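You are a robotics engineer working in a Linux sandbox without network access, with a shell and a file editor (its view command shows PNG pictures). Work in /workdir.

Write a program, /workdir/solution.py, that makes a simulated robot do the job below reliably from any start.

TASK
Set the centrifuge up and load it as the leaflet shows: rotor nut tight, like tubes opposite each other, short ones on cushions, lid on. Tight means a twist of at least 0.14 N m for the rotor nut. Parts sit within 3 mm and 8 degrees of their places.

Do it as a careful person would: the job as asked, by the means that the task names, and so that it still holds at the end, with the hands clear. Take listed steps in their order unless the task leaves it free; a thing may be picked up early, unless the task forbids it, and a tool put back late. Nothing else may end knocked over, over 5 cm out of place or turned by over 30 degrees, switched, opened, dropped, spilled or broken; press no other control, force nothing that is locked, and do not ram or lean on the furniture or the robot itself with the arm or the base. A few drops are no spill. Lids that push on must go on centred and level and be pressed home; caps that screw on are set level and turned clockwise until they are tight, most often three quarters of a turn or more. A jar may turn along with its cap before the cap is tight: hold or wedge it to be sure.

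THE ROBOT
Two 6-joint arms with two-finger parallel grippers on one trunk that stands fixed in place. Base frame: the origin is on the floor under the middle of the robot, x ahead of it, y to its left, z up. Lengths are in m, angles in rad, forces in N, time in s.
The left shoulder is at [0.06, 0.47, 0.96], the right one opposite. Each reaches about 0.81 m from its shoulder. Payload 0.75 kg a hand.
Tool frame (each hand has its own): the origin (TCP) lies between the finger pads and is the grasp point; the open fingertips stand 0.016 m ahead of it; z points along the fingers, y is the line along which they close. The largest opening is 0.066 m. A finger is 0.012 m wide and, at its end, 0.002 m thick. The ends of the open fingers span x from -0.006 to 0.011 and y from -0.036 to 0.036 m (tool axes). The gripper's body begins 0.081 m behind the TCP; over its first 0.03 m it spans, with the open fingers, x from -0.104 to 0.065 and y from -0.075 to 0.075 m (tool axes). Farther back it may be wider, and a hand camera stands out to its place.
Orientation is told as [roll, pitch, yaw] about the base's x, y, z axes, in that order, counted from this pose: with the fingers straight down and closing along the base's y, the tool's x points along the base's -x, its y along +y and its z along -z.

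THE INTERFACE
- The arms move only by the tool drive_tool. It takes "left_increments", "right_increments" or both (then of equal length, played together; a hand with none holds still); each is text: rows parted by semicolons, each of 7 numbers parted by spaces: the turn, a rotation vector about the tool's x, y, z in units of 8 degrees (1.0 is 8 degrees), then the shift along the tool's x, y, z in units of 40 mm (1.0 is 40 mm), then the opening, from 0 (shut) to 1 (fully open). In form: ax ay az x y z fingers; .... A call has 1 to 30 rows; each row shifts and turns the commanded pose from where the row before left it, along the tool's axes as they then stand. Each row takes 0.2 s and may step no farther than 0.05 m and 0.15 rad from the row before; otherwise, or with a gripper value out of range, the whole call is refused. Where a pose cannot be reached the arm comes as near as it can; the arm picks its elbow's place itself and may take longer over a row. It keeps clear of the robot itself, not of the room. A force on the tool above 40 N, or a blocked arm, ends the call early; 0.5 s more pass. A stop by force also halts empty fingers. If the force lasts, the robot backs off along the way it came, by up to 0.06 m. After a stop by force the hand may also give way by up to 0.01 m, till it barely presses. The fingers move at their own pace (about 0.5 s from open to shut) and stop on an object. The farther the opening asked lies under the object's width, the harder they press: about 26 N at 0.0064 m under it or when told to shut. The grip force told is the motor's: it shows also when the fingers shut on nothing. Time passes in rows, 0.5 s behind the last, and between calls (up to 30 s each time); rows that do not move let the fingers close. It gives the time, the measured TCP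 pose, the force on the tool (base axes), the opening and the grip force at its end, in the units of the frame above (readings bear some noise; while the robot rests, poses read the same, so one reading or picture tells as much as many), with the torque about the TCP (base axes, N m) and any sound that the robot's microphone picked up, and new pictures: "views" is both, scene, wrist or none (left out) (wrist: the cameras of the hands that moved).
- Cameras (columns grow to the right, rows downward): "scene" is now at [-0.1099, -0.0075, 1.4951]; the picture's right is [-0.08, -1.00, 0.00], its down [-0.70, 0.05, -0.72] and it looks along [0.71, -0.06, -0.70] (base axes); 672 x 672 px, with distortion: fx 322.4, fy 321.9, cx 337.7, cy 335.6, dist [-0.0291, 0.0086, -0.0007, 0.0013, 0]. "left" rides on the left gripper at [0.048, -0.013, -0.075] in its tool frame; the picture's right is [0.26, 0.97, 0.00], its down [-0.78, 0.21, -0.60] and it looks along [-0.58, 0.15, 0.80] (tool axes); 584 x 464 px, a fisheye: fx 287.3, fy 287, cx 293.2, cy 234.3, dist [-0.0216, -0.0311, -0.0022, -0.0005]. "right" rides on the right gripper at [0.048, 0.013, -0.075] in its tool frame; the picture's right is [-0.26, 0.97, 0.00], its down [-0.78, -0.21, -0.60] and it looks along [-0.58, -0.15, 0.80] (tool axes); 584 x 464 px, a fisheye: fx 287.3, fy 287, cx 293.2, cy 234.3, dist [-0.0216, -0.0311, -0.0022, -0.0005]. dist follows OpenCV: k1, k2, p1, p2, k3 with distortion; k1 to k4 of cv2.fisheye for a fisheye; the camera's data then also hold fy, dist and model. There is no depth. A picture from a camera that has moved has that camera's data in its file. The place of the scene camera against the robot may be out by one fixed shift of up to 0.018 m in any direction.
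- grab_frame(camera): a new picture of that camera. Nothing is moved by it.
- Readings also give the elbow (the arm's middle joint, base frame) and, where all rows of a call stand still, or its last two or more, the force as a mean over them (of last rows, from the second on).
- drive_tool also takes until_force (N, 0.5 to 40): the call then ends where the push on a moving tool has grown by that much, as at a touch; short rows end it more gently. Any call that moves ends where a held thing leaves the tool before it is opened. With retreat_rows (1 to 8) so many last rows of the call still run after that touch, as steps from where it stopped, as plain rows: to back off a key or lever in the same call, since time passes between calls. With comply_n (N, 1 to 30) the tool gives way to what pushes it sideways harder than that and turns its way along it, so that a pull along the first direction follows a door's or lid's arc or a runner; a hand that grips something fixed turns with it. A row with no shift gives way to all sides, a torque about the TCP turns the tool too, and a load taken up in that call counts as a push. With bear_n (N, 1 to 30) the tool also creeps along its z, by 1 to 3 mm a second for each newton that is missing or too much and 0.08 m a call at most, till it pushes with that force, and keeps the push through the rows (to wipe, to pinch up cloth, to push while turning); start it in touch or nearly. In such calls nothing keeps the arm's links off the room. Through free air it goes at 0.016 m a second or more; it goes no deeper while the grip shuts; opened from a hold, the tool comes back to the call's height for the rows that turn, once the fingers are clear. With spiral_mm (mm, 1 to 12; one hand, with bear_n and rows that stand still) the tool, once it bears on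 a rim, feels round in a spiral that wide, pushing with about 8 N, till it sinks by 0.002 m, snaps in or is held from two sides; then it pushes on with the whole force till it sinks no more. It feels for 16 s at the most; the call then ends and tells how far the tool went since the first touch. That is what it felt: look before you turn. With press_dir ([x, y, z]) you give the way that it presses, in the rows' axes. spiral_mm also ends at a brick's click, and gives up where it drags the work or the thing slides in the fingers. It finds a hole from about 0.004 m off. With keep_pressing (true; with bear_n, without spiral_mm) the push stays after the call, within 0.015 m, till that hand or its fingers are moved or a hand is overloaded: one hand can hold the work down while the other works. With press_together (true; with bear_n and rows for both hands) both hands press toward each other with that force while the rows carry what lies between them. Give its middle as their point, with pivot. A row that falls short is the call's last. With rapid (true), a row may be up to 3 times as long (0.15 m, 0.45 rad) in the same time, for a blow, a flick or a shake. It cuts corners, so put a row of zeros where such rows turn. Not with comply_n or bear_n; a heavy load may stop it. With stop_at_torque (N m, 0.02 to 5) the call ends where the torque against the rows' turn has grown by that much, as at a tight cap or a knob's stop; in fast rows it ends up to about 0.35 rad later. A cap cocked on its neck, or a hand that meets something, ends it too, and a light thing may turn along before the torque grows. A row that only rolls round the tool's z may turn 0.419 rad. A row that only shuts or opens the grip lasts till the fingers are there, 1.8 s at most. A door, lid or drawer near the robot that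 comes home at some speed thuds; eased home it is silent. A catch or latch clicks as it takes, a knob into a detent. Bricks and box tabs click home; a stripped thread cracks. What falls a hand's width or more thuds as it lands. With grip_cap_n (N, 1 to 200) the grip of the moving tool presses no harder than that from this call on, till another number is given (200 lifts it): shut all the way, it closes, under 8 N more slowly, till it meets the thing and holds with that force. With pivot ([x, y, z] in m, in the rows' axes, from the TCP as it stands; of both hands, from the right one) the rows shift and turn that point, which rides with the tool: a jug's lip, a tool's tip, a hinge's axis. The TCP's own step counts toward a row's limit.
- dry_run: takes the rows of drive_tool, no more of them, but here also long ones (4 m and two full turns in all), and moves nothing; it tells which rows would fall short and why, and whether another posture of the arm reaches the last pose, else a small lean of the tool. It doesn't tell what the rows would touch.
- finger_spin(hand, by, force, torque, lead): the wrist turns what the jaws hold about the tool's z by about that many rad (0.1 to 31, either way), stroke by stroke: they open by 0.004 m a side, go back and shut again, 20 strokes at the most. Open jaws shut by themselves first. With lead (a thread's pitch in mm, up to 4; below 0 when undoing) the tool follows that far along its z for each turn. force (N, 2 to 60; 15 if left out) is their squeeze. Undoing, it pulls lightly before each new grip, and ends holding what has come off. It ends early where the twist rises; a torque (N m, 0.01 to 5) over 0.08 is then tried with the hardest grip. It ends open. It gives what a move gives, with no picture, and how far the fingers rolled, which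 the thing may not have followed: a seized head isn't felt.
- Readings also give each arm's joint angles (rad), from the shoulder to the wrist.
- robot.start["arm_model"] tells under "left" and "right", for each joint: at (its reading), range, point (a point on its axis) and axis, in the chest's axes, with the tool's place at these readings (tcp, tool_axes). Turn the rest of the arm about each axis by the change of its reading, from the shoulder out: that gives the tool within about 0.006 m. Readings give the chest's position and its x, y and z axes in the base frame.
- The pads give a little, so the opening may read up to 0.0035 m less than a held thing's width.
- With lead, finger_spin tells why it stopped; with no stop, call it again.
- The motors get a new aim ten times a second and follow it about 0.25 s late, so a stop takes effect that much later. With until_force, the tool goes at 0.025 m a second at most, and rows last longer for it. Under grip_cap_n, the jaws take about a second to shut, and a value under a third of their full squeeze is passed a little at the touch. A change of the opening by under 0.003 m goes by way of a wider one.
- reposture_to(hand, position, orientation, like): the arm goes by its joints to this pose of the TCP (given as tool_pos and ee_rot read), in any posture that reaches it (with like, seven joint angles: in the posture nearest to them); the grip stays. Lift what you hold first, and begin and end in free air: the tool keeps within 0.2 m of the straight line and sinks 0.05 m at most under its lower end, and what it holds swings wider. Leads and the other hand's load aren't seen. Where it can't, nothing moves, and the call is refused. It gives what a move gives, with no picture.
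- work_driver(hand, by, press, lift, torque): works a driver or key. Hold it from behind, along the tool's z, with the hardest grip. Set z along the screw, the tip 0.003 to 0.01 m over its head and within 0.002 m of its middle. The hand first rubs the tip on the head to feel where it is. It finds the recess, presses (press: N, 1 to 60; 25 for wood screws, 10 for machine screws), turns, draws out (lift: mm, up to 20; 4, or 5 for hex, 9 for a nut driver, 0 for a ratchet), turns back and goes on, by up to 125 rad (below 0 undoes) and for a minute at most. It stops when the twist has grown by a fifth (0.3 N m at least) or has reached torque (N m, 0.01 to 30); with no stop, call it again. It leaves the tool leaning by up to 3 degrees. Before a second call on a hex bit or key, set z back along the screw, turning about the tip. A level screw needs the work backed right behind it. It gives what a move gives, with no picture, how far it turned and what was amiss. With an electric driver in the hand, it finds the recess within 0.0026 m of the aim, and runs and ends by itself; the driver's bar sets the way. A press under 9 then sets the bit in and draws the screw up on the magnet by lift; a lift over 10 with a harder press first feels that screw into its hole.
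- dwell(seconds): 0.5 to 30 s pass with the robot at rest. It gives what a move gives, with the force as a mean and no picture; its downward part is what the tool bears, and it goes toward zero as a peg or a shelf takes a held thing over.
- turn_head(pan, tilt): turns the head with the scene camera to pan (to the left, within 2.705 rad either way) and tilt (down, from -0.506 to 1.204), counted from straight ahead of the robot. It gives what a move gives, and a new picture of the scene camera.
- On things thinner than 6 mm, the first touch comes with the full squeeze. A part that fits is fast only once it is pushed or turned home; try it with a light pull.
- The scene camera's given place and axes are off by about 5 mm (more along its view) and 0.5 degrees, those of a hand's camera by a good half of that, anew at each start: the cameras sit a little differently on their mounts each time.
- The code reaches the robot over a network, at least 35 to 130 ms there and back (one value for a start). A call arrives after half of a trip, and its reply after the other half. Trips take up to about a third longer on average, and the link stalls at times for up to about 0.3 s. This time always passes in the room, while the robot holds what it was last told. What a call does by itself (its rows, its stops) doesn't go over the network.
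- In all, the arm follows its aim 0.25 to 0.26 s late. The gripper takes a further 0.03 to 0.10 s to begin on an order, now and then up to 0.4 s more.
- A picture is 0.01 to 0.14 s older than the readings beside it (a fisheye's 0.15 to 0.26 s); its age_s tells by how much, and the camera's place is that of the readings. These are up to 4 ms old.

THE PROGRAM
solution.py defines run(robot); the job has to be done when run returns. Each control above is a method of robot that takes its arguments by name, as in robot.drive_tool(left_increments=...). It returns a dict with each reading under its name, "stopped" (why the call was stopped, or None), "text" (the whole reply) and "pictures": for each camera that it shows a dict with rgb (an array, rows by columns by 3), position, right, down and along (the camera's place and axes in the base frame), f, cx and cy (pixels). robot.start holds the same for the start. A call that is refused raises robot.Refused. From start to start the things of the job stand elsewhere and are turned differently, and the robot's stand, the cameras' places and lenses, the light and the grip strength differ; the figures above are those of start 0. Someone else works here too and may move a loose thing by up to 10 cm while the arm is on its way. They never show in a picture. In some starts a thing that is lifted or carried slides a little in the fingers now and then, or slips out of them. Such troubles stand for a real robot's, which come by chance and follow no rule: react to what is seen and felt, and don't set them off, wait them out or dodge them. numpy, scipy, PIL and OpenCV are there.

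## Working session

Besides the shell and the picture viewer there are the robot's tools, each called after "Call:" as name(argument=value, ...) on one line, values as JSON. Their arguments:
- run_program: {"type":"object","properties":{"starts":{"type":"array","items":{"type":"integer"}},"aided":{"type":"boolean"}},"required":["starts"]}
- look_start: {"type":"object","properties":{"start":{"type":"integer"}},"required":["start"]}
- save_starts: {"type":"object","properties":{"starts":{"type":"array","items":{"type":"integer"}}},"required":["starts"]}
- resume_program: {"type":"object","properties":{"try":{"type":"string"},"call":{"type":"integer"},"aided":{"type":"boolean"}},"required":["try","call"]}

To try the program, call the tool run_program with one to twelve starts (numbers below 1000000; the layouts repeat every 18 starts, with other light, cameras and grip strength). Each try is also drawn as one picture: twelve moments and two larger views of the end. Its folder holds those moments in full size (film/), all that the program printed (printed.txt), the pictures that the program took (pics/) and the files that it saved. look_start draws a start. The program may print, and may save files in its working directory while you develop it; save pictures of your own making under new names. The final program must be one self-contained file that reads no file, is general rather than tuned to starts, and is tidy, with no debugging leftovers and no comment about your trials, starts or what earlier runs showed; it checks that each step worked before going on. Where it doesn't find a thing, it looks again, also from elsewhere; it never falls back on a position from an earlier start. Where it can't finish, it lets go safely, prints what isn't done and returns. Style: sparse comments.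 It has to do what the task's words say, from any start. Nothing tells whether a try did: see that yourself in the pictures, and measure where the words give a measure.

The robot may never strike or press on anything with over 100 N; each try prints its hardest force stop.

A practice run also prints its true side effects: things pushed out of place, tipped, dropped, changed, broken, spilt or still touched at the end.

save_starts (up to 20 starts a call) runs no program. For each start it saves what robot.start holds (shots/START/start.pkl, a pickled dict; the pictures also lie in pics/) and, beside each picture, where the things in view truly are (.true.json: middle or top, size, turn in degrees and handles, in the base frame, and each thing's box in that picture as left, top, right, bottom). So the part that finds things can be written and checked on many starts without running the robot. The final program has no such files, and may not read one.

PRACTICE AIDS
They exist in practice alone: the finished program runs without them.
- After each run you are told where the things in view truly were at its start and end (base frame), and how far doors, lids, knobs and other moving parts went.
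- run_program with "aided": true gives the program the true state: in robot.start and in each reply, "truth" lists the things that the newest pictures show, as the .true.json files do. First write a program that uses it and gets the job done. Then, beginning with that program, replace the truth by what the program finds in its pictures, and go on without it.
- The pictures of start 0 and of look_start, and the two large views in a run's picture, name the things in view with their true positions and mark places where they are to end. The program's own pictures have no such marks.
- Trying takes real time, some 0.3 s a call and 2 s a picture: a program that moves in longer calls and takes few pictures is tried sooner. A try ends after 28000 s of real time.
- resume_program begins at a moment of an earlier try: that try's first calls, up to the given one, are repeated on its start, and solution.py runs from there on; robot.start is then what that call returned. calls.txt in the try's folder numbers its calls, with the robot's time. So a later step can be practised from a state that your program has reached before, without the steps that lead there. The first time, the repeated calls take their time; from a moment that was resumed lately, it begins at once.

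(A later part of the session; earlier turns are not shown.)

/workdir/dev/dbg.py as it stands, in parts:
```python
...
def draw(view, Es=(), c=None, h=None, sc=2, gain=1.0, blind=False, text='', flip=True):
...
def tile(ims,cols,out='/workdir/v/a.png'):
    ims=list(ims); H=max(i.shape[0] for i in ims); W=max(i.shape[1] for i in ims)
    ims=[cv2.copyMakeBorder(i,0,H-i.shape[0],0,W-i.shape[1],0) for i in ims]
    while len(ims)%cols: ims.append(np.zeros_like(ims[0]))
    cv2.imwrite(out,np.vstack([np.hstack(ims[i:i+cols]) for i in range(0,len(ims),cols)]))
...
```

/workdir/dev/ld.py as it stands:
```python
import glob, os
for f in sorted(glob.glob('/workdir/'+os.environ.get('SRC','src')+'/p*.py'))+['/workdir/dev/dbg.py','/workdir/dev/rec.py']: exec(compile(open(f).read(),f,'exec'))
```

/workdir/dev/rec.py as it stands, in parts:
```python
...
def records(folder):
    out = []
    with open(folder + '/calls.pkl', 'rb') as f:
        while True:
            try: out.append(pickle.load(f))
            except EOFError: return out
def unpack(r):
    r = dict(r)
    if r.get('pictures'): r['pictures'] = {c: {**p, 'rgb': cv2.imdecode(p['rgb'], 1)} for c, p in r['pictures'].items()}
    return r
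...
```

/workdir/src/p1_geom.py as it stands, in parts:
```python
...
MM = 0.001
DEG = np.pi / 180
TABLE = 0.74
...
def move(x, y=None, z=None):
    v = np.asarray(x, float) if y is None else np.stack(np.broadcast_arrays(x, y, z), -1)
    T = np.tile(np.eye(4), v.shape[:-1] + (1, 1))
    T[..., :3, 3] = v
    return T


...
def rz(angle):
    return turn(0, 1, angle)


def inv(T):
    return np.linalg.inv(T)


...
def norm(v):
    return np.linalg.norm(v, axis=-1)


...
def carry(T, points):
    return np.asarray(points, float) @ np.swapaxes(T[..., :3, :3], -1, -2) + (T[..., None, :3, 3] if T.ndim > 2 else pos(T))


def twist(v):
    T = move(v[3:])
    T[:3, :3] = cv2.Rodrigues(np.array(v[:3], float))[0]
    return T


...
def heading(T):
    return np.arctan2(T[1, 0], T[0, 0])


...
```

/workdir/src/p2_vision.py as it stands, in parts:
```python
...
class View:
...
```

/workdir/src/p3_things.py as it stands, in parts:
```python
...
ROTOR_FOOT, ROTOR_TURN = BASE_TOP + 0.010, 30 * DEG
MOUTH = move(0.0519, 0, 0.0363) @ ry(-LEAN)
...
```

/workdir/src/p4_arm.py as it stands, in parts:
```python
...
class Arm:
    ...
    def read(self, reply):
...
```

```bash
cd /workdir && cat > dev/raw.py <<'E'
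# raw.py RUN n... : raw pictures at call numbers, upscaled crop
exec(open('/workdir/dev/ld.py').read())
R=records(glob.glob('/workdir/runs/'+sys.argv[1]+'*')[0]); ims=[]
crop=[int(x) for x in os.environ['C'].split(',')] if 'C' in os.environ else None
for n in sys.argv[2:]:
    r=unpack(R[int(n)][2])
    for c,p in (r.get('pictures') or {}).items():
        v=View(p); v.rgb=p['rgb'].astype(np.float32)
        ims.append(draw(v,c=crop[:2],h=crop[2],sc=320/crop[2],text='%s %s'%(n,c),gain=1.3) if crop else draw(v,sc=1.1,text='%s %s'%(n,c),gain=1.3))
    if os.environ.get('T'):
        for t in r.get('truth') or []:
            if os.environ['T'] in t['name']: print(n,{k:v for k,v in t.items() if k not in('box','handles')})
tile(ims,min(len(ims),3))
E
T=sleeve python3 dev/raw.py 030_start36 365 366 376 377 393 394
```

```text
365 {'name': 'tube sleeve', 'centre': [0.421, -0.05, 0.878], 'size': [0.024, 0.022, 0.066], 'yaw': -146.0, 'tilt': 29, 'foot_top_z': [0.843, 0.914]}
365 {'name': 'tube sleeve', 'centre': [0.709, 0.127, 0.773], 'size': [0.024, 0.022, 0.066], 'yaw': 128.0, 'tilt': 0, 'foot_top_z': [0.74, 0.806]}
365 {'name': 'tube sleeve', 'centre': [0.495, -0.076, 0.806], 'size': [0.024, 0.022, 0.066], 'yaw': -13.0, 'tilt': 30, 'foot_top_z': [0.77, 0.842]}
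365 {'name': 'tube sleeve', 'centre': [0.656, 0.154, 0.773], 'size': [0.024, 0.022, 0.066], 'yaw': -25.0, 'tilt': 0, 'foot_top_z': [0.74, 0.806]}
365 {'name': 'tube sleeve', 'centre': [0.517, 0.152, 0.777], 'size': [0.024, 0.022, 0.066], 'yaw': 126.0, 'tilt': 0, 'foot_top_z': [0.744, 0.81]}
365 {'name': 'tube sleeve', 'centre': [0.759, 0.324, 0.773], 'size': [0.024, 0.022, 0.066], 'yaw': 33.0, 'tilt': 0, 'foot_top_z': [0.74, 0.806]}
366 {'name': 'tube sleeve', 'centre': [0.421, -0.05, 0.878], 'size': [0.024, 0.022, 0.066], 'yaw': -146.0, 'tilt': 29, 'foot_top_z': [0.843, 0.914]}
366 {'name': 'tube sleeve', 'centre': [0.709, 0.127, 0.773], 'size': [0.024, 0.022, 0.066], 'yaw': 128.0, 'tilt': 0, 'foot_top_z': [0.74, 0.806]}
366 {'name': 'tube sleeve', 'centre': [0.495, -0.076, 0.806], 'size': [0.024, 0.022, 0.066], 'yaw': -13.0, 'tilt': 30, 'foot_top_z': [0.77, 0.842]}
366 {'name': 'tube sleeve', 'centre': [0.656, 0.154, 0.773], 'size': [0.024, 0.022, 0.066], 'yaw': -25.0, 'tilt': 0, 'foot_top_z': [0.74, 0.806]}
366 {'name': 'tube sleeve', 'centre': [0.517, 0.152, 0.777], 'size': [0.024, 0.022, 0.066], 'yaw': 126.0, 'tilt': 0, 'foot_top_z': [0.744, 0.81]}
366 {'name': 'tube sleeve', 'centre': [0.759, 0.324, 0.773], 'size': [0.024, 0.022, 0.066], 'yaw': 33.0, 'tilt': 0, 'foot_top_z': [0.74, 0.806]}
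376 {'name': 'tube sleeve', 'centre': [0.41, -0.055, 0.853], 'size': [0.024, 0.022, 0.066], 'yaw': -146.0, 'tilt': 31, 'foot_top_z': [0.818, 0.888]}
376 {'name': 'tube sleeve', 'centre': [0.709, 0.127, 0.773], 'size': [0.024, 0.022, 0.066], 'yaw': 128.0, 'tilt': 0, 'foot_top_z': [0.74, 0.806]}
376 {'name': 'tube sleeve', 'centre': [0.496, -0.076, 0.806], 'size': [0.024, 0.022, 0.066], 'yaw': -13.0, 'tilt': 30, 'foot_top_z': [0.77, 0.842]}
376 {'name': 'tube sleeve', 'centre': [0.656, 0.154, 0.773], 'size': [0.024, 0.022, 0.066], 'yaw': -25.0, 'tilt': 0, 'foot_top_z': [0.74, 0.806]}
376 {'name': 'tube sleeve', 'centre': [0.517, 0.152, 0.777], 'size': [0.024, 0.022, 0.066], 'yaw': 126.0, 'tilt': 0, 'foot_top_z': [0.744, 0.81]}
376 {'name': 'tube sleeve', 'centre': [0.759, 0.324, 0.773], 'size': [0.024, 0.022, 0.066], 'yaw': 33.0, 'tilt': 0, 'foot_top_z': [0.74, 0.806]}
377 {'name': 'tube sleeve', 'centre': [0.41, -0.055, 0.853], 'size': [0.024, 0.022, 0.066], 'yaw': -146.0, 'tilt': 31, 'foot_top_z': [0.818, 0.888]}
377 {'name': 'tube sleeve', 'centre': [0.709, 0.127, 0.773], 'size': [0.024, 0.022, 0.066], 'yaw': 128.0, 'tilt': 0, 'foot_top_z': [0.74, 0.806]}
377 {'name': 'tube sleeve', 'centre': [0.496, -0.076, 0.806], 'size': [0.024, 0.022, 0.066], 'yaw': -13.0, 'tilt': 30, 'foot_top_z': [0.77, 0.842]}
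377 {'name': 'tube sleeve', 'centre': [0.656, 0.154, 0.773], 'size': [0.024, 0.022, 0.066], 'yaw': -25.0, 'tilt': 0, 'foot_top_z': [0.74, 0.806]}
377 {'name': 'tube sleeve', 'centre': [0.517, 0.152, 0.777], 'size': [0.024, 0.022, 0.066], 'yaw': 126.0, 'tilt': 0, 'foot_top_z': [0.744, 0.81]}
377 {'name': 'tube sleeve', 'centre': [0.759, 0.324, 0.773], 'size': [0.024, 0.022, 0.066], 'yaw': 33.0, 'tilt': 0, 'foot_top_z': [0.74, 0.806]}
393 {'name': 'tube sleeve', 'centre': [0.41, -0.056, 0.853], 'size': [0.024, 0.022, 0.066], 'yaw': -146.0, 'tilt': 30, 'foot_top_z': [0.818, 0.888]}
393 {'name': 'tube sleeve', 'centre': [0.709, 0.127, 0.773], 'size': [0.024, 0.022, 0.066], 'yaw': 128.0, 'tilt': 0, 'foot_top_z': [0.74, 0.806]}
393 {'name': 'tube sleeve', 'centre': [0.496, -0.075, 0.806], 'size': [0.024, 0.022, 0.066], 'yaw': -12.0, 'tilt': 30, 'foot_top_z': [0.771, 0.842]}
393 {'name': 'tube sleeve', 'centre': [0.656, 0.154, 0.773], 'size': [0.024, 0.022, 0.066], 'yaw': -25.0, 'tilt': 0, 'foot_top_z': [0.74, 0.806]}
393 {'name': 'tube sleeve', 'centre': [0.517, 0.152, 0.777], 'size': [0.024, 0.022, 0.066], 'yaw': 126.0, 'tilt': 0, 'foot_top_z': [0.744, 0.81]}
393 {'name': 'tube sleeve', 'centre': [0.759, 0.324, 0.773], 'size': [0.024, 0.022, 0.066], 'yaw': 33.0, 'tilt': 0, 'foot_top_z': [0.74, 0.806]}
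394 {'name': 'tube sleeve', 'centre': [0.41, -0.056, 0.853], 'size': [0.024, 0.022, 0.066], 'yaw': -146.0, 'tilt': 30, 'foot_top_z': [0.818, 0.888]}
394 {'name': 'tube sleeve', 'centre': [0.709, 0.127, 0.773], 'size': [0.024, 0.022, 0.066], 'yaw': 128.0, 'tilt': 0, 'foot_top_z': [0.74, 0.806]}
394 {'name': 'tube sleeve', 'centre': [0.496, -0.075, 0.806], 'size': [0.024, 0.022, 0.066], 'yaw': -12.0, 'tilt': 30, 'foot_top_z': [0.77, 0.842]}
394 {'name': 'tube sleeve', 'centre': [0.656, 0.154, 0.773], 'size': [0.024, 0.022, 0.066], 'yaw': -25.0, 'tilt': 0, 'foot_top_z': [0.74, 0.806]}
394 {'name': 'tube sleeve', 'centre': [0.517, 0.152, 0.777], 'size': [0.024, 0.022, 0.066], 'yaw': 126.0, 'tilt': 0, 'foot_top_z': [0.744, 0.81]}
394 {'name': 'tube sleeve', 'centre': [0.759, 0.324, 0.773], 'size': [0.024, 0.022, 0.066], 'yaw': 33.0, 'tilt': 0, 'foot_top_z': [0.74, 0.806]}
```

View /workdir/v/a.png

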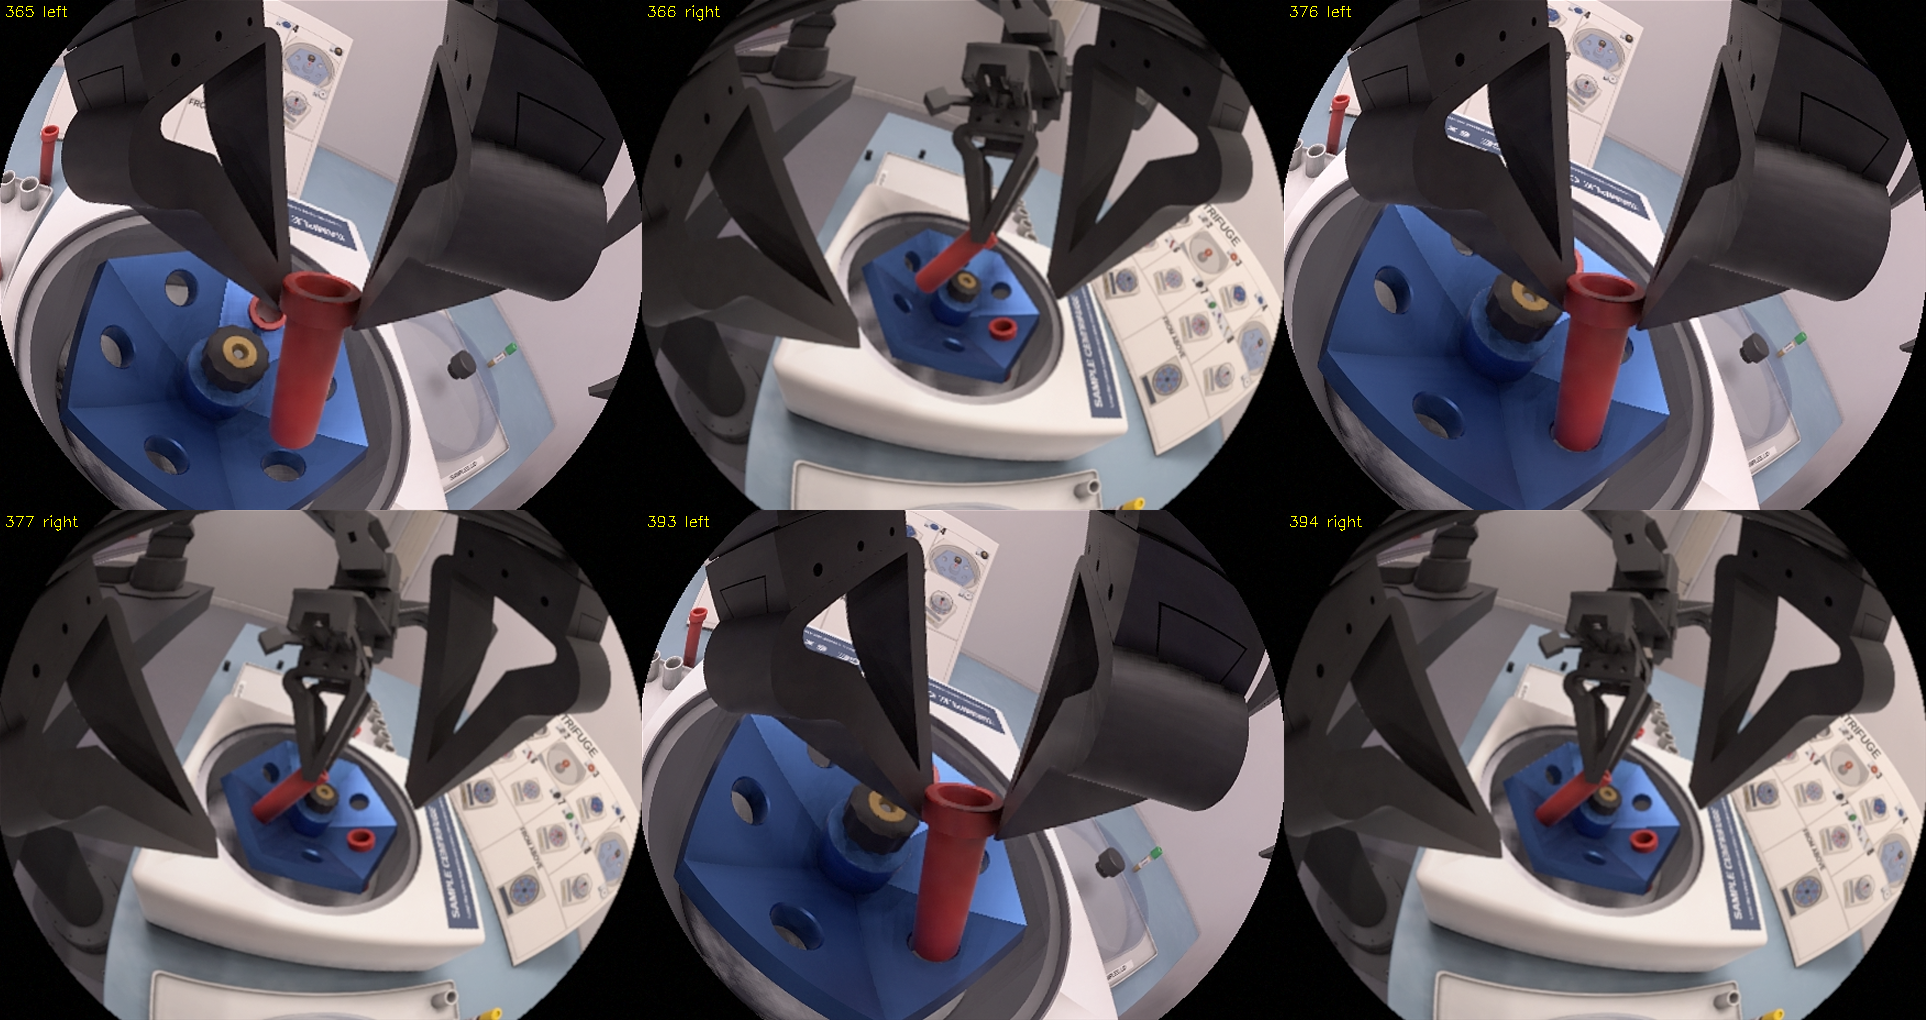

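```bash
cd /workdir && cat > /tmp/z.py <<'E'
exec(open('/workdir/dev/ld.py').read())
R=records('/workdir/runs/030_start36'); ims=[]
for n,c in ((376,(294,86)),(376,(450,86)),(376,(486,200)),(393,(314,80)),(365,(326,45)),(365,(432,50))):
    p=list(unpack(R[n][2])['pictures'].values())[0]; v=View(p); v.rgb=p['rgb'].astype(np.float32)
    ims.append(draw(v,c=c,h=45,sc=6,gain=1.8))
tile(ims,3)
E
python3 /tmp/z.py
```

```text
(no output)
```

View /workdir/v/a.png

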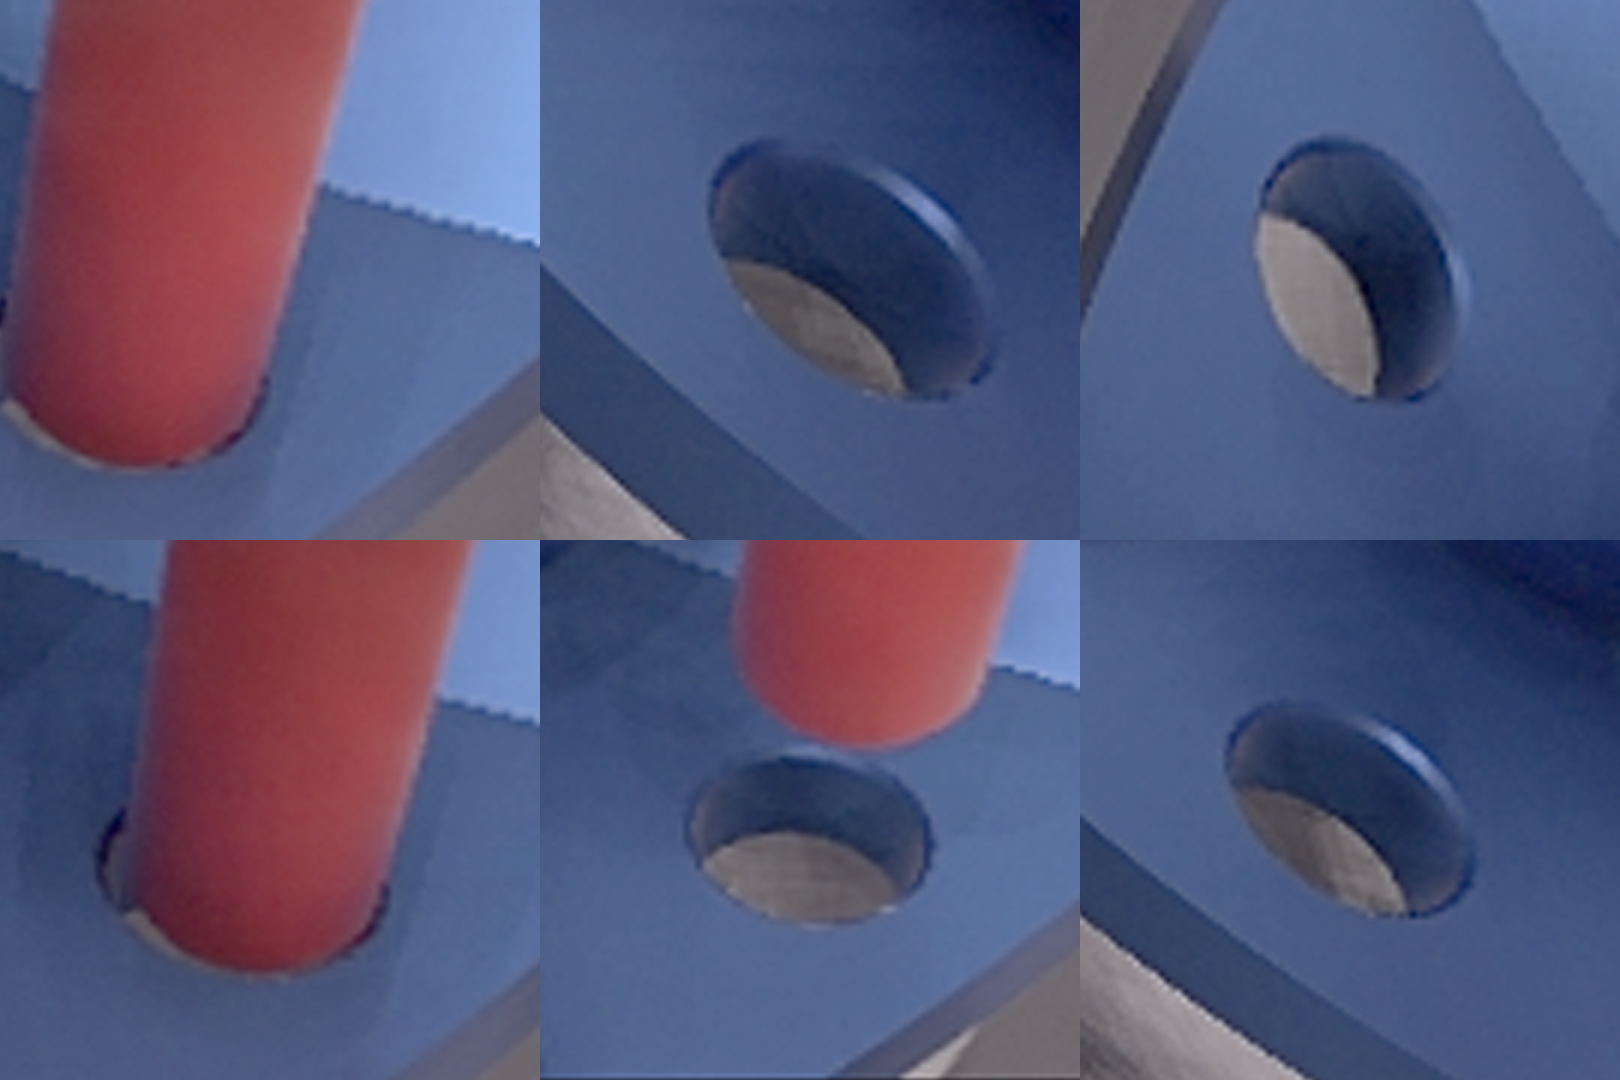

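```bash
cd /workdir && cat > dev/ev.py <<'E'
exec(open('/workdir/dev/ld.py').read())
import re
nums=lambda s:[float(x) for x in re.findall(r'-?\d+\.?\d*',s)]
out=[]
for run in sorted(glob.glob('/workdir/runs/'+sys.argv[1]+'*')):
    R=records(run); cur=None
    for l in open(run+'/log.txt'):
        w=l.split()
        if len(w)<3 or not w[0].isdigit(): continue
        tag=w[2]; n=int(w[0])
        if tag=='place': cur=dict(run=run[-2:],k=w[3],low=[],res='ok',n=None); 
        if cur is None: continue
        if tag=='held' and cur['n'] is None and cur['k']=='sleeve':
            v=np.array(nums(l.split('to seat')[1])); E=twist(np.r_[v[:3]*DEG,v[3:]*MM]); cur['n']=n
            if v[5]<50: continue
            tr={}
            for m in (n-1,n):
                for t in R[m][2].get('truth') or []: tr[t['name'],tuple(t['centre'])]=t
            rot=[t for t in tr.values() if t['name']=='rotor']; sl=[t for t in tr.values() if t['name']=='tube sleeve' and t['centre'][2]>0.85]
            if not rot or not sl: continue
            Rt=move(*rot[0]['centre'][:2],TABLE+ROTOR_FOOT)@rz(rot[0]['yaw']*DEG)
            S=[Rt@rz(k*60*DEG)@MOUTH@move(0,0,-0.058) for k in range(6)]
            P=[carry(inv(s),sl[0]['centre']) for s in S]; i=int(np.argmin([norm(p[:2]) for p in P]))
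            cur.update(err=(carry(E,[0,0,0.033])-P[i])/MM,E=E,tilt=np.arccos((S[i]@E)[2,2])/DEG-sl[0]['tilt'],az=heading(S[i])/DEG,S=S[i]); out.append(cur)
        if tag=='lower': cur['low'].append(nums(l.split('[')[2].split(']')[0]))
        if tag=='blocked': cur['res']='BLK'; cur=None
        if tag in('options','TROUBLE'): cur=None
pickle.dump(out,open('/tmp/ev.pkl','wb'))
for c in out:
    L=np.array(c['low']); h=L[:,2]-58; j=np.flatnonzero(h>-2.5)[-1] if (h>-2.5).any() else 0
    c['srv']=L[j,:2]; c['tool']=c['E'][:3,:3].T@c['err']; c['w']=c['S'][:3,:3]@c['err']
    print(c['run'],c['n'],c['res'],'%4.0f'%c['az'],'err',c['err'].round(1),'tilt %.1f'%c['tilt'],'srv',c['srv'],'true',(c['srv']-c['err'][:2]).round(1),'%.1f'%norm(c['srv']-c['err'][:2]),'end %.0f'%h[-1])
for k in('err','tool','w','tilt'):
    A=np.array([c[k] for c in out]); print(k,A.mean(0).round(2),A.std(0).round(2))
E
python3 dev/ev.py 030
```

```text
36 316 BLK  -35 err [ 0.7  0.1 -0.1] tilt 0.3 srv [-0.1 -0.5] true [-0.8 -0.6] 1.0 end -5
36 333 ok  -35 err [ 1.  -0.2 -0.4] tilt 0.8 srv [0.6 0.7] true [-0.4  0.9] 1.0 end -49
36 366 BLK -155 err [ 0.3  0.  -0.2] tilt 0.1 srv [0.2 0.6] true [-0.1  0.6] 0.6 end -4
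36 383 BLK -156 err [-0.7  0.5 -0.1] tilt -0.0 srv [-0.  0.] true [ 0.7 -0.5] 0.9 end -4
36 400 BLK -155 err [0.3 0.3 0.5] tilt -0.2 srv [-0.7  0.1] true [-1.  -0.2] 1.1 end -4
36 417 BLK -154 err [-0.1  1.   0.5] tilt -0.9 srv [0.6 0. ] true [ 0.7 -1. ] 1.2 end 6
36 432 BLK -154 err [-0.   0.4  0. ] tilt 0.3 srv [2.  0.5] true [2.  0.1] 2.0 end -4
36 449 BLK -154 err [ 0.   0.2 -0.1] tilt 0.0 srv [1.8 1.8] true [1.8 1.6] 2.4 end -4
36 491 ok -152 err [-0.6  0.6 -0.5] tilt -1.0 srv [-0.2 -0.6] true [ 0.4 -1.2] 1.3 end -51
36 525 ok   25 err [-0. -1. -0.] tilt -0.7 srv [0.1 0. ] true [0.1 1. ] 1.0 end -51
36 557 BLK  -95 err [0.5 0.2 0. ] tilt 1.1 srv [-1.  -0.3] true [-1.5 -0.5] 1.6 end -4
36 574 ok  -93 err [2.4 1.  0.8] tilt 0.6 srv [ 0.6 -0.2] true [-1.8 -1.2] 2.2 end -51
36 608 BLK   85 err [-0.4 -0.3  0.1] tilt 1.0 srv [ 0.2 -0.3] true [0.6 0. ] 0.6 end -4
36 625 BLK   85 err [ 0.5 -0.4 -0.3] tilt 0.9 srv [-0.7 -0.4] true [-1.2  0. ] 1.2 end -4
36 641 BLK   84 err [ 0.7 -0.4 -0. ] tilt 1.7 srv [-0.7 -0.6] true [-1.4 -0.2] 1.4 end -4
36 657 BLK   83 err [ 0.8 -0.2  0.1] tilt 1.1 srv [-1.2 -1. ] true [-2.  -0.8] 2.2 end -4
36 673 ok   82 err [ 0.5 -0.3 -0.5] tilt 1.3 srv [ 1.3 -0.7] true [ 0.8 -0.4] 0.9 end -51
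36 706 BLK  142 err [-0.5 -0.5  0.2] tilt 2.0 srv [-1.3 -0.5] true [-0.8  0. ] 0.8 end -4
36 722 BLK  143 err [0.1 0.6 0.6] tilt 1.6 srv [-0.2  0.4] true [-0.3 -0.2] 0.3 end -4
36 737 BLK  143 err [-0.3  0.3  0.7] tilt 2.3 srv [-1.3 -0.3] true [-1.  -0.6] 1.2 end -4
36 753 ok  143 err [ 0.4 -0.2 -0.5] tilt 1.6 srv [-0.4 -1.3] true [-0.8 -1.1] 1.4 end -51
39 311 ok  -90 err [ 0.1 -0.8  1.5] tilt -0.0 srv [1.1 0.8] true [1.  1.6] 1.9 end -51
39 342 BLK -149 err [-0.5  0.2 -0.7] tilt 1.2 srv [1.8 1.7] true [2.3 1.5] 2.8 end -6
39 359 BLK -149 err [-0.6  0.5 -0.4] tilt -0.2 srv [3.4 1.7] true [4.  1.2] 4.1 end -1
39 375 ok -149 err [-1.2  0.2 -0.2] tilt 0.8 srv [0.2 0.3] true [1.4 0.1] 1.4 end -50
39 406 ok   91 err [ 0.  -0.3 -0.5] tilt 0.3 srv [0.  0.1] true [-0.   0.4] 0.4 end -50
41 337 ok   34 err [-0.3 -1.2 -0. ] tilt 0.6 srv [-1.9  0.8] true [-1.6  2. ] 2.5 end -51
41 368 ok -146 err [ 0.1  0.8 -0.3] tilt -0.5 srv [0.6 0.4] true [ 0.5 -0.4] 0.6 end -51
41 398 BLK  -26 err [ 0.8 -0.1 -0.1] tilt 0.6 srv [ 1.4 -1. ] true [ 0.6 -0.9] 1.1 end -4
41 415 ok  -28 err [ 0.8 -0.1 -0.5] tilt -0.1 srv [ 0.8 -0.5] true [ 0.  -0.4] 0.4 end -51
41 446 BLK  -88 err [-1.3  0.2  1.9] tilt 1.3 srv [5.1 2.3] true [6.4 2.1] 6.7 end -2
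41 464 BLK  -85 err [-0.4  0.5  0.7] tilt 0.9 srv [1.3 1. ] true [1.7 0.5] 1.8 end -3
41 482 ok  -83 err [0.4 0.3 1.8] tilt 1.1 srv [ 0.4 -0.4] true [-0.  -0.7] 0.7 end -50
41 517 BLK   95 err [0.2 0.3 1.1] tilt -0.6 srv [0.5 0.1] true [ 0.3 -0.2] 0.3 end -3
41 531 ok   95 err [-0.1  0.7  0.6] tilt -0.5 srv [-0.5 -0.7] true [-0.4 -1.4] 1.4 end -51
41 580 BLK  155 err [0.7 0.4 2.2] tilt 0.8 srv [-2.6 -0.8] true [-3.3 -1.2] 3.5 end -1
41 595 BLK  153 err [0.3 0.1 0.6] tilt 0.8 srv [-5.7 -0.6] true [-6.  -0.7] 6.0 end -2
41 611 BLK  151 err [ 0.4 -0.8  1.3] tilt 0.3 srv [-2.5 -0.5] true [-2.9  0.3] 3.0 end -1
41 630 BLK  149 err [ 0.3 -1.   1.5] tilt 0.2 srv [-1.5 -1.8] true [-1.8 -0.8] 1.9 end -1
41 646 BLK  147 err [ 0.6 -0.4  1.8] tilt 0.5 srv [-2.8 -0.4] true [-3.4  0. ] 3.4 end -1
41 662 BLK  147 err [ 0.1 -0.4  1.4] tilt 0.4 srv [-0.6  0.4] true [-0.7  0.8] 1.1 end -1
41 703 ok  147 err [0.7 0.  0.8] tilt -0.7 srv [-0.8  0.4] true [-1.5  0.4] 1.5 end -50
43 313 BLK -152 err [0.6 0.6 0.9] tilt -0.6 srv [-0.3  1.6] true [-0.9  1. ] 1.4 end -2
43 329 BLK -150 err [0.3 1.1 1.3] tilt -0.6 srv [-0.9  0.5] true [-1.2 -0.6] 1.3 end -3
43 343 ok -151 err [ 0.4  0.2 -0.2] tilt -0.7 srv [-0.3  0.6] true [-0.7  0.4] 0.8 end -52
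43 374 ok   29 err [ 0.4 -0.8 -0.2] tilt -0.3 srv [ 0.3 -0.1] true [-0.1  0.7] 0.7 end -52
43 406 ok   89 err [ 0.4 -0.   0.6] tilt -0.2 srv [-0.1 -0.5] true [-0.5 -0.5] 0.7 end -50
43 436 BLK  -31 err [ 0.1 -0.   0.5] tilt 0.4 srv [0.1 0.2] true [-0.   0.2] 0.2 end -4
43 453 ok  -32 err [ 1.3 -0.6 -0.4] tilt 0.7 srv [-0.1  0.5] true [-1.4  1.1] 1.8 end -51
43 483 BLK  -92 err [0.7 1.4 0.6] tilt -0.7 srv [ 1.  -0.1] true [ 0.3 -1.5] 1.6 end -5
43 501 ok  -92 err [ 1.1 -0.1  0.2] tilt -0.6 srv [ 0.5 -1.1] true [-0.6 -1. ] 1.1 end -50
43 532 ok  148 err [ 0.1 -0.1  0.5] tilt 1.5 srv [-0.   0.1] true [-0.1  0.2] 0.2 end -50
44 302 ok -147 err [0.3 0.9 1. ] tilt -0.0 srv [0.5 0.6] true [ 0.2 -0.3] 0.3 end -51
44 334 ok   32 err [ 0.1 -0.5 -0.4] tilt -0.1 srv [-0.3  0.6] true [-0.4  1.1] 1.2 end -50
44 366 ok  -27 err [ 0.5 -0.6  0.7] tilt 0.2 srv [-0.3  0.5] true [-0.8  1.1] 1.4 end -51
44 396 ok  -87 err [ 1.2 -0.2  0.1] tilt 0.8 srv [1.6 1.1] true [0.4 1.3] 1.3 end -51
44 429 ok   93 err [0.2 1.  0.9] tilt 0.3 srv [0.2 0.5] true [ 0.  -0.5] 0.5 end -51
44 459 ok  153 err [0.3 0.1 1. ] tilt 0.6 srv [-0.1  0.9] true [-0.4  0.8] 0.9 end -51
45 400 BLK  -24 err [ 0.   0.  -0.4] tilt -0.2 srv [-0.3  4.1] true [-0.3  4.1] 4.1 end -0
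45 417 BLK  -20 err [-0.  -0.2  0.7] tilt -0.2 srv [-0.1  3. ] true [-0.1  3.2] 3.2 end 0
45 432 BLK  -20 err [-0.  -0.5  0.8] tilt -0.9 srv [-1.3  2.8] true [-1.3  3.3] 3.5 end -0
45 447 BLK  -20 err [ 0.9 -0.  -0.2] tilt -0.9 srv [-0.5  2.7] true [-1.4  2.7] 3.1 end 0
45 462 BLK  -18 err [1.4 0.5 0.3] tilt -1.2 srv [2.8 2.6] true [1.4 2.1] 2.6 end 1
45 477 ok  -18 err [ 1.  -0.3  0. ] tilt -0.6 srv [-2.1  1.1] true [-3.1  1.4] 3.4 end -51
45 511 BLK  -86 err [-1.3  0.4 -0.2] tilt -0.1 srv [-0.7  0.2] true [ 0.6 -0.2] 0.7 end -3
45 528 BLK  -86 err [ 0.2 -0.3  0.5] tilt -1.1 srv [-3.5  2.2] true [-3.7  2.5] 4.5 end -0
45 543 ok  -86 err [ 1.  -0.4  1.1] tilt -0.2 srv [-0.7  0.4] true [-1.7  0.8] 1.9 end -51
45 573 BLK   34 err [0.7 0.1 0.2] tilt 0.2 srv [1.4 0.5] true [0.7 0.4] 0.9 end -4
45 590 ok   33 err [ 0.3 -0.3 -0.4] tilt -0.3 srv [ 0.8 -0.8] true [ 0.5 -0.5] 0.7 end -52
45 625 ok -143 err [-0.1  3.2  0.5] tilt 0.3 srv [0.8 0. ] true [ 0.9 -3.2] 3.4 end -50
45 660 BLK  156 err [ 1.2  0.2 -0.2] tilt 0.5 srv [0.7 1.5] true [-0.5  1.3] 1.4 end -5
45 677 ok  156 err [-0.  -0.2  0.9] tilt 0.2 srv [0.2 0.1] true [0.2 0.3] 0.3 end -52
45 706 BLK   96 err [ 0.6 -0.   0.3] tilt 0.8 srv [ 0. -0.] true [-0.6  0. ] 0.6 end -5
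45 722 ok   96 err [ 0.5 -0.1  0.1] tilt 0.6 srv [-0.3  0. ] true [-0.8  0.1] 0.8 end -49
50 300 ok -145 err [ 0.7 -0.2  0.4] tilt -1.5 srv [ 0.1 -0.8] true [-0.6 -0.6] 0.8 end -50
50 334 ok  -84 err [ 1.4  0.  -0.4] tilt 0.6 srv [-0.4 -0.1] true [-1.8 -0.1] 1.8 end -50
50 366 ok  -24 err [ 1.2 -1.1  0.8] tilt 0.7 srv [ 1.2 -0.2] true [-0.   0.9] 0.9 end -51
50 398 ok   37 err [ 0.2 -0.9  0.5] tilt -0.7 srv [0.9 0.8] true [0.7 1.7] 1.9 end -51
50 431 BLK  157 err [0.7 0.8 1.1] tilt -0.7 srv [ 0.5 -0.3] true [-0.2 -1.1] 1.2 end -3
50 448 ok  156 err [ 0.7  0.3 -0. ] tilt -2.4 srv [0.1 0.1] true [-0.6 -0.2] 0.6 end -51
50 479 BLK   96 err [-0.6  0.6 -0. ] tilt -0.4 srv [ 0.5 -0.9] true [ 1.1 -1.5] 1.8 end -4
50 495 ok   95 err [-0.2  0.3  0.1] tilt -0.2 srv [-0.6  0.5] true [-0.4  0.2] 0.5 end -51
51 398 ok   36 err [0.2 0.6 0.1] tilt -0.5 srv [-0.5  0.9] true [-0.7  0.3] 0.8 end -50
51 428 BLK -145 err [0.9 0.3 0.5] tilt -0.9 srv [-0.3  0.4] true [-1.2  0.1] 1.2 end -4
51 446 ok -144 err [ 1.  -0.3  0.2] tilt -0.8 srv [0.9 0.1] true [-0.1  0.4] 0.4 end -51
51 476 ok  -24 err [ 0.2 -0.   0.4] tilt -0.1 srv [ 0.3 -0.1] true [ 0.1 -0.1] 0.2 end -51
51 508 ok  -84 err [-0.  -0.   0.7] tilt 0.3 srv [-0.4 -0.6] true [-0.4 -0.6] 0.7 end -51
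51 540 ok   96 err [-0.1  0.2 -0.2] tilt -0.8 srv [-0.2  0.2] true [-0.1  0. ] 0.1 end -49
51 570 BLK  156 err [0.6 1.  1.9] tilt -0.2 srv [ 0.2 -0.3] true [-0.4 -1.3] 1.3 end -3
51 586 BLK  155 err [0.4 0.  1.2] tilt 0.2 srv [0.1 0.5] true [-0.3  0.5] 0.6 end -7
51 602 BLK  156 err [ 0.7 -0.4 -0.1] tilt 0.1 srv [-1.1  0.7] true [-1.8  1.1] 2.1 end -1
51 616 BLK  156 err [ 0.8 -0.3  0.4] tilt -0.1 srv [-0.8 -0.6] true [-1.6 -0.3] 1.6 end -4
51 631 ok  156 err [0.7 1.2 0.3] tilt 0.2 srv [0.3 0.2] true [-0.4 -1. ] 1.0 end -50
52 429 ok -145 err [0.9 1.1 1. ] tilt -0.5 srv [0.5 0.8] true [-0.4 -0.3] 0.5 end -51
52 460 ok   34 err [-1.1 -0.6  0.2] tilt -0.3 srv [-0.3  0. ] true [0.8 0.6] 1.0 end -52
52 491 ok  -85 err [ 0.7 -0.5 -0.4] tilt 0.9 srv [ 0.3 -0.8] true [-0.4 -0.3] 0.5 end -51
52 523 ok  -25 err [ 1.  -0.6  0.3] tilt 0.3 srv [-0.4 -0.1] true [-1.4  0.5] 1.5 end -51
52 554 BLK  155 err [0.2 1.5 0.1] tilt -0.3 srv [ 0.6 -0.5] true [ 0.4 -2. ] 2.1 end -3
52 570 ok  155 err [0.3 1.5 0.2] tilt -0.4 srv [0.6 1.7] true [0.3 0.2] 0.4 end -50
52 600 ok   95 err [0.4 0.9 0.7] tilt -1.1 srv [-0.9  0.3] true [-1.3 -0.6] 1.4 end -50
err [0.33 0.11 0.37] [0.6  0.66 0.63]
tool [ 0.06 -0.21  0.37] [0.65 0.67 0.63]
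w [ 0.14 -0.25  0.48] [0.56 0.64 0.64]
tilt 0.1 0.79
```

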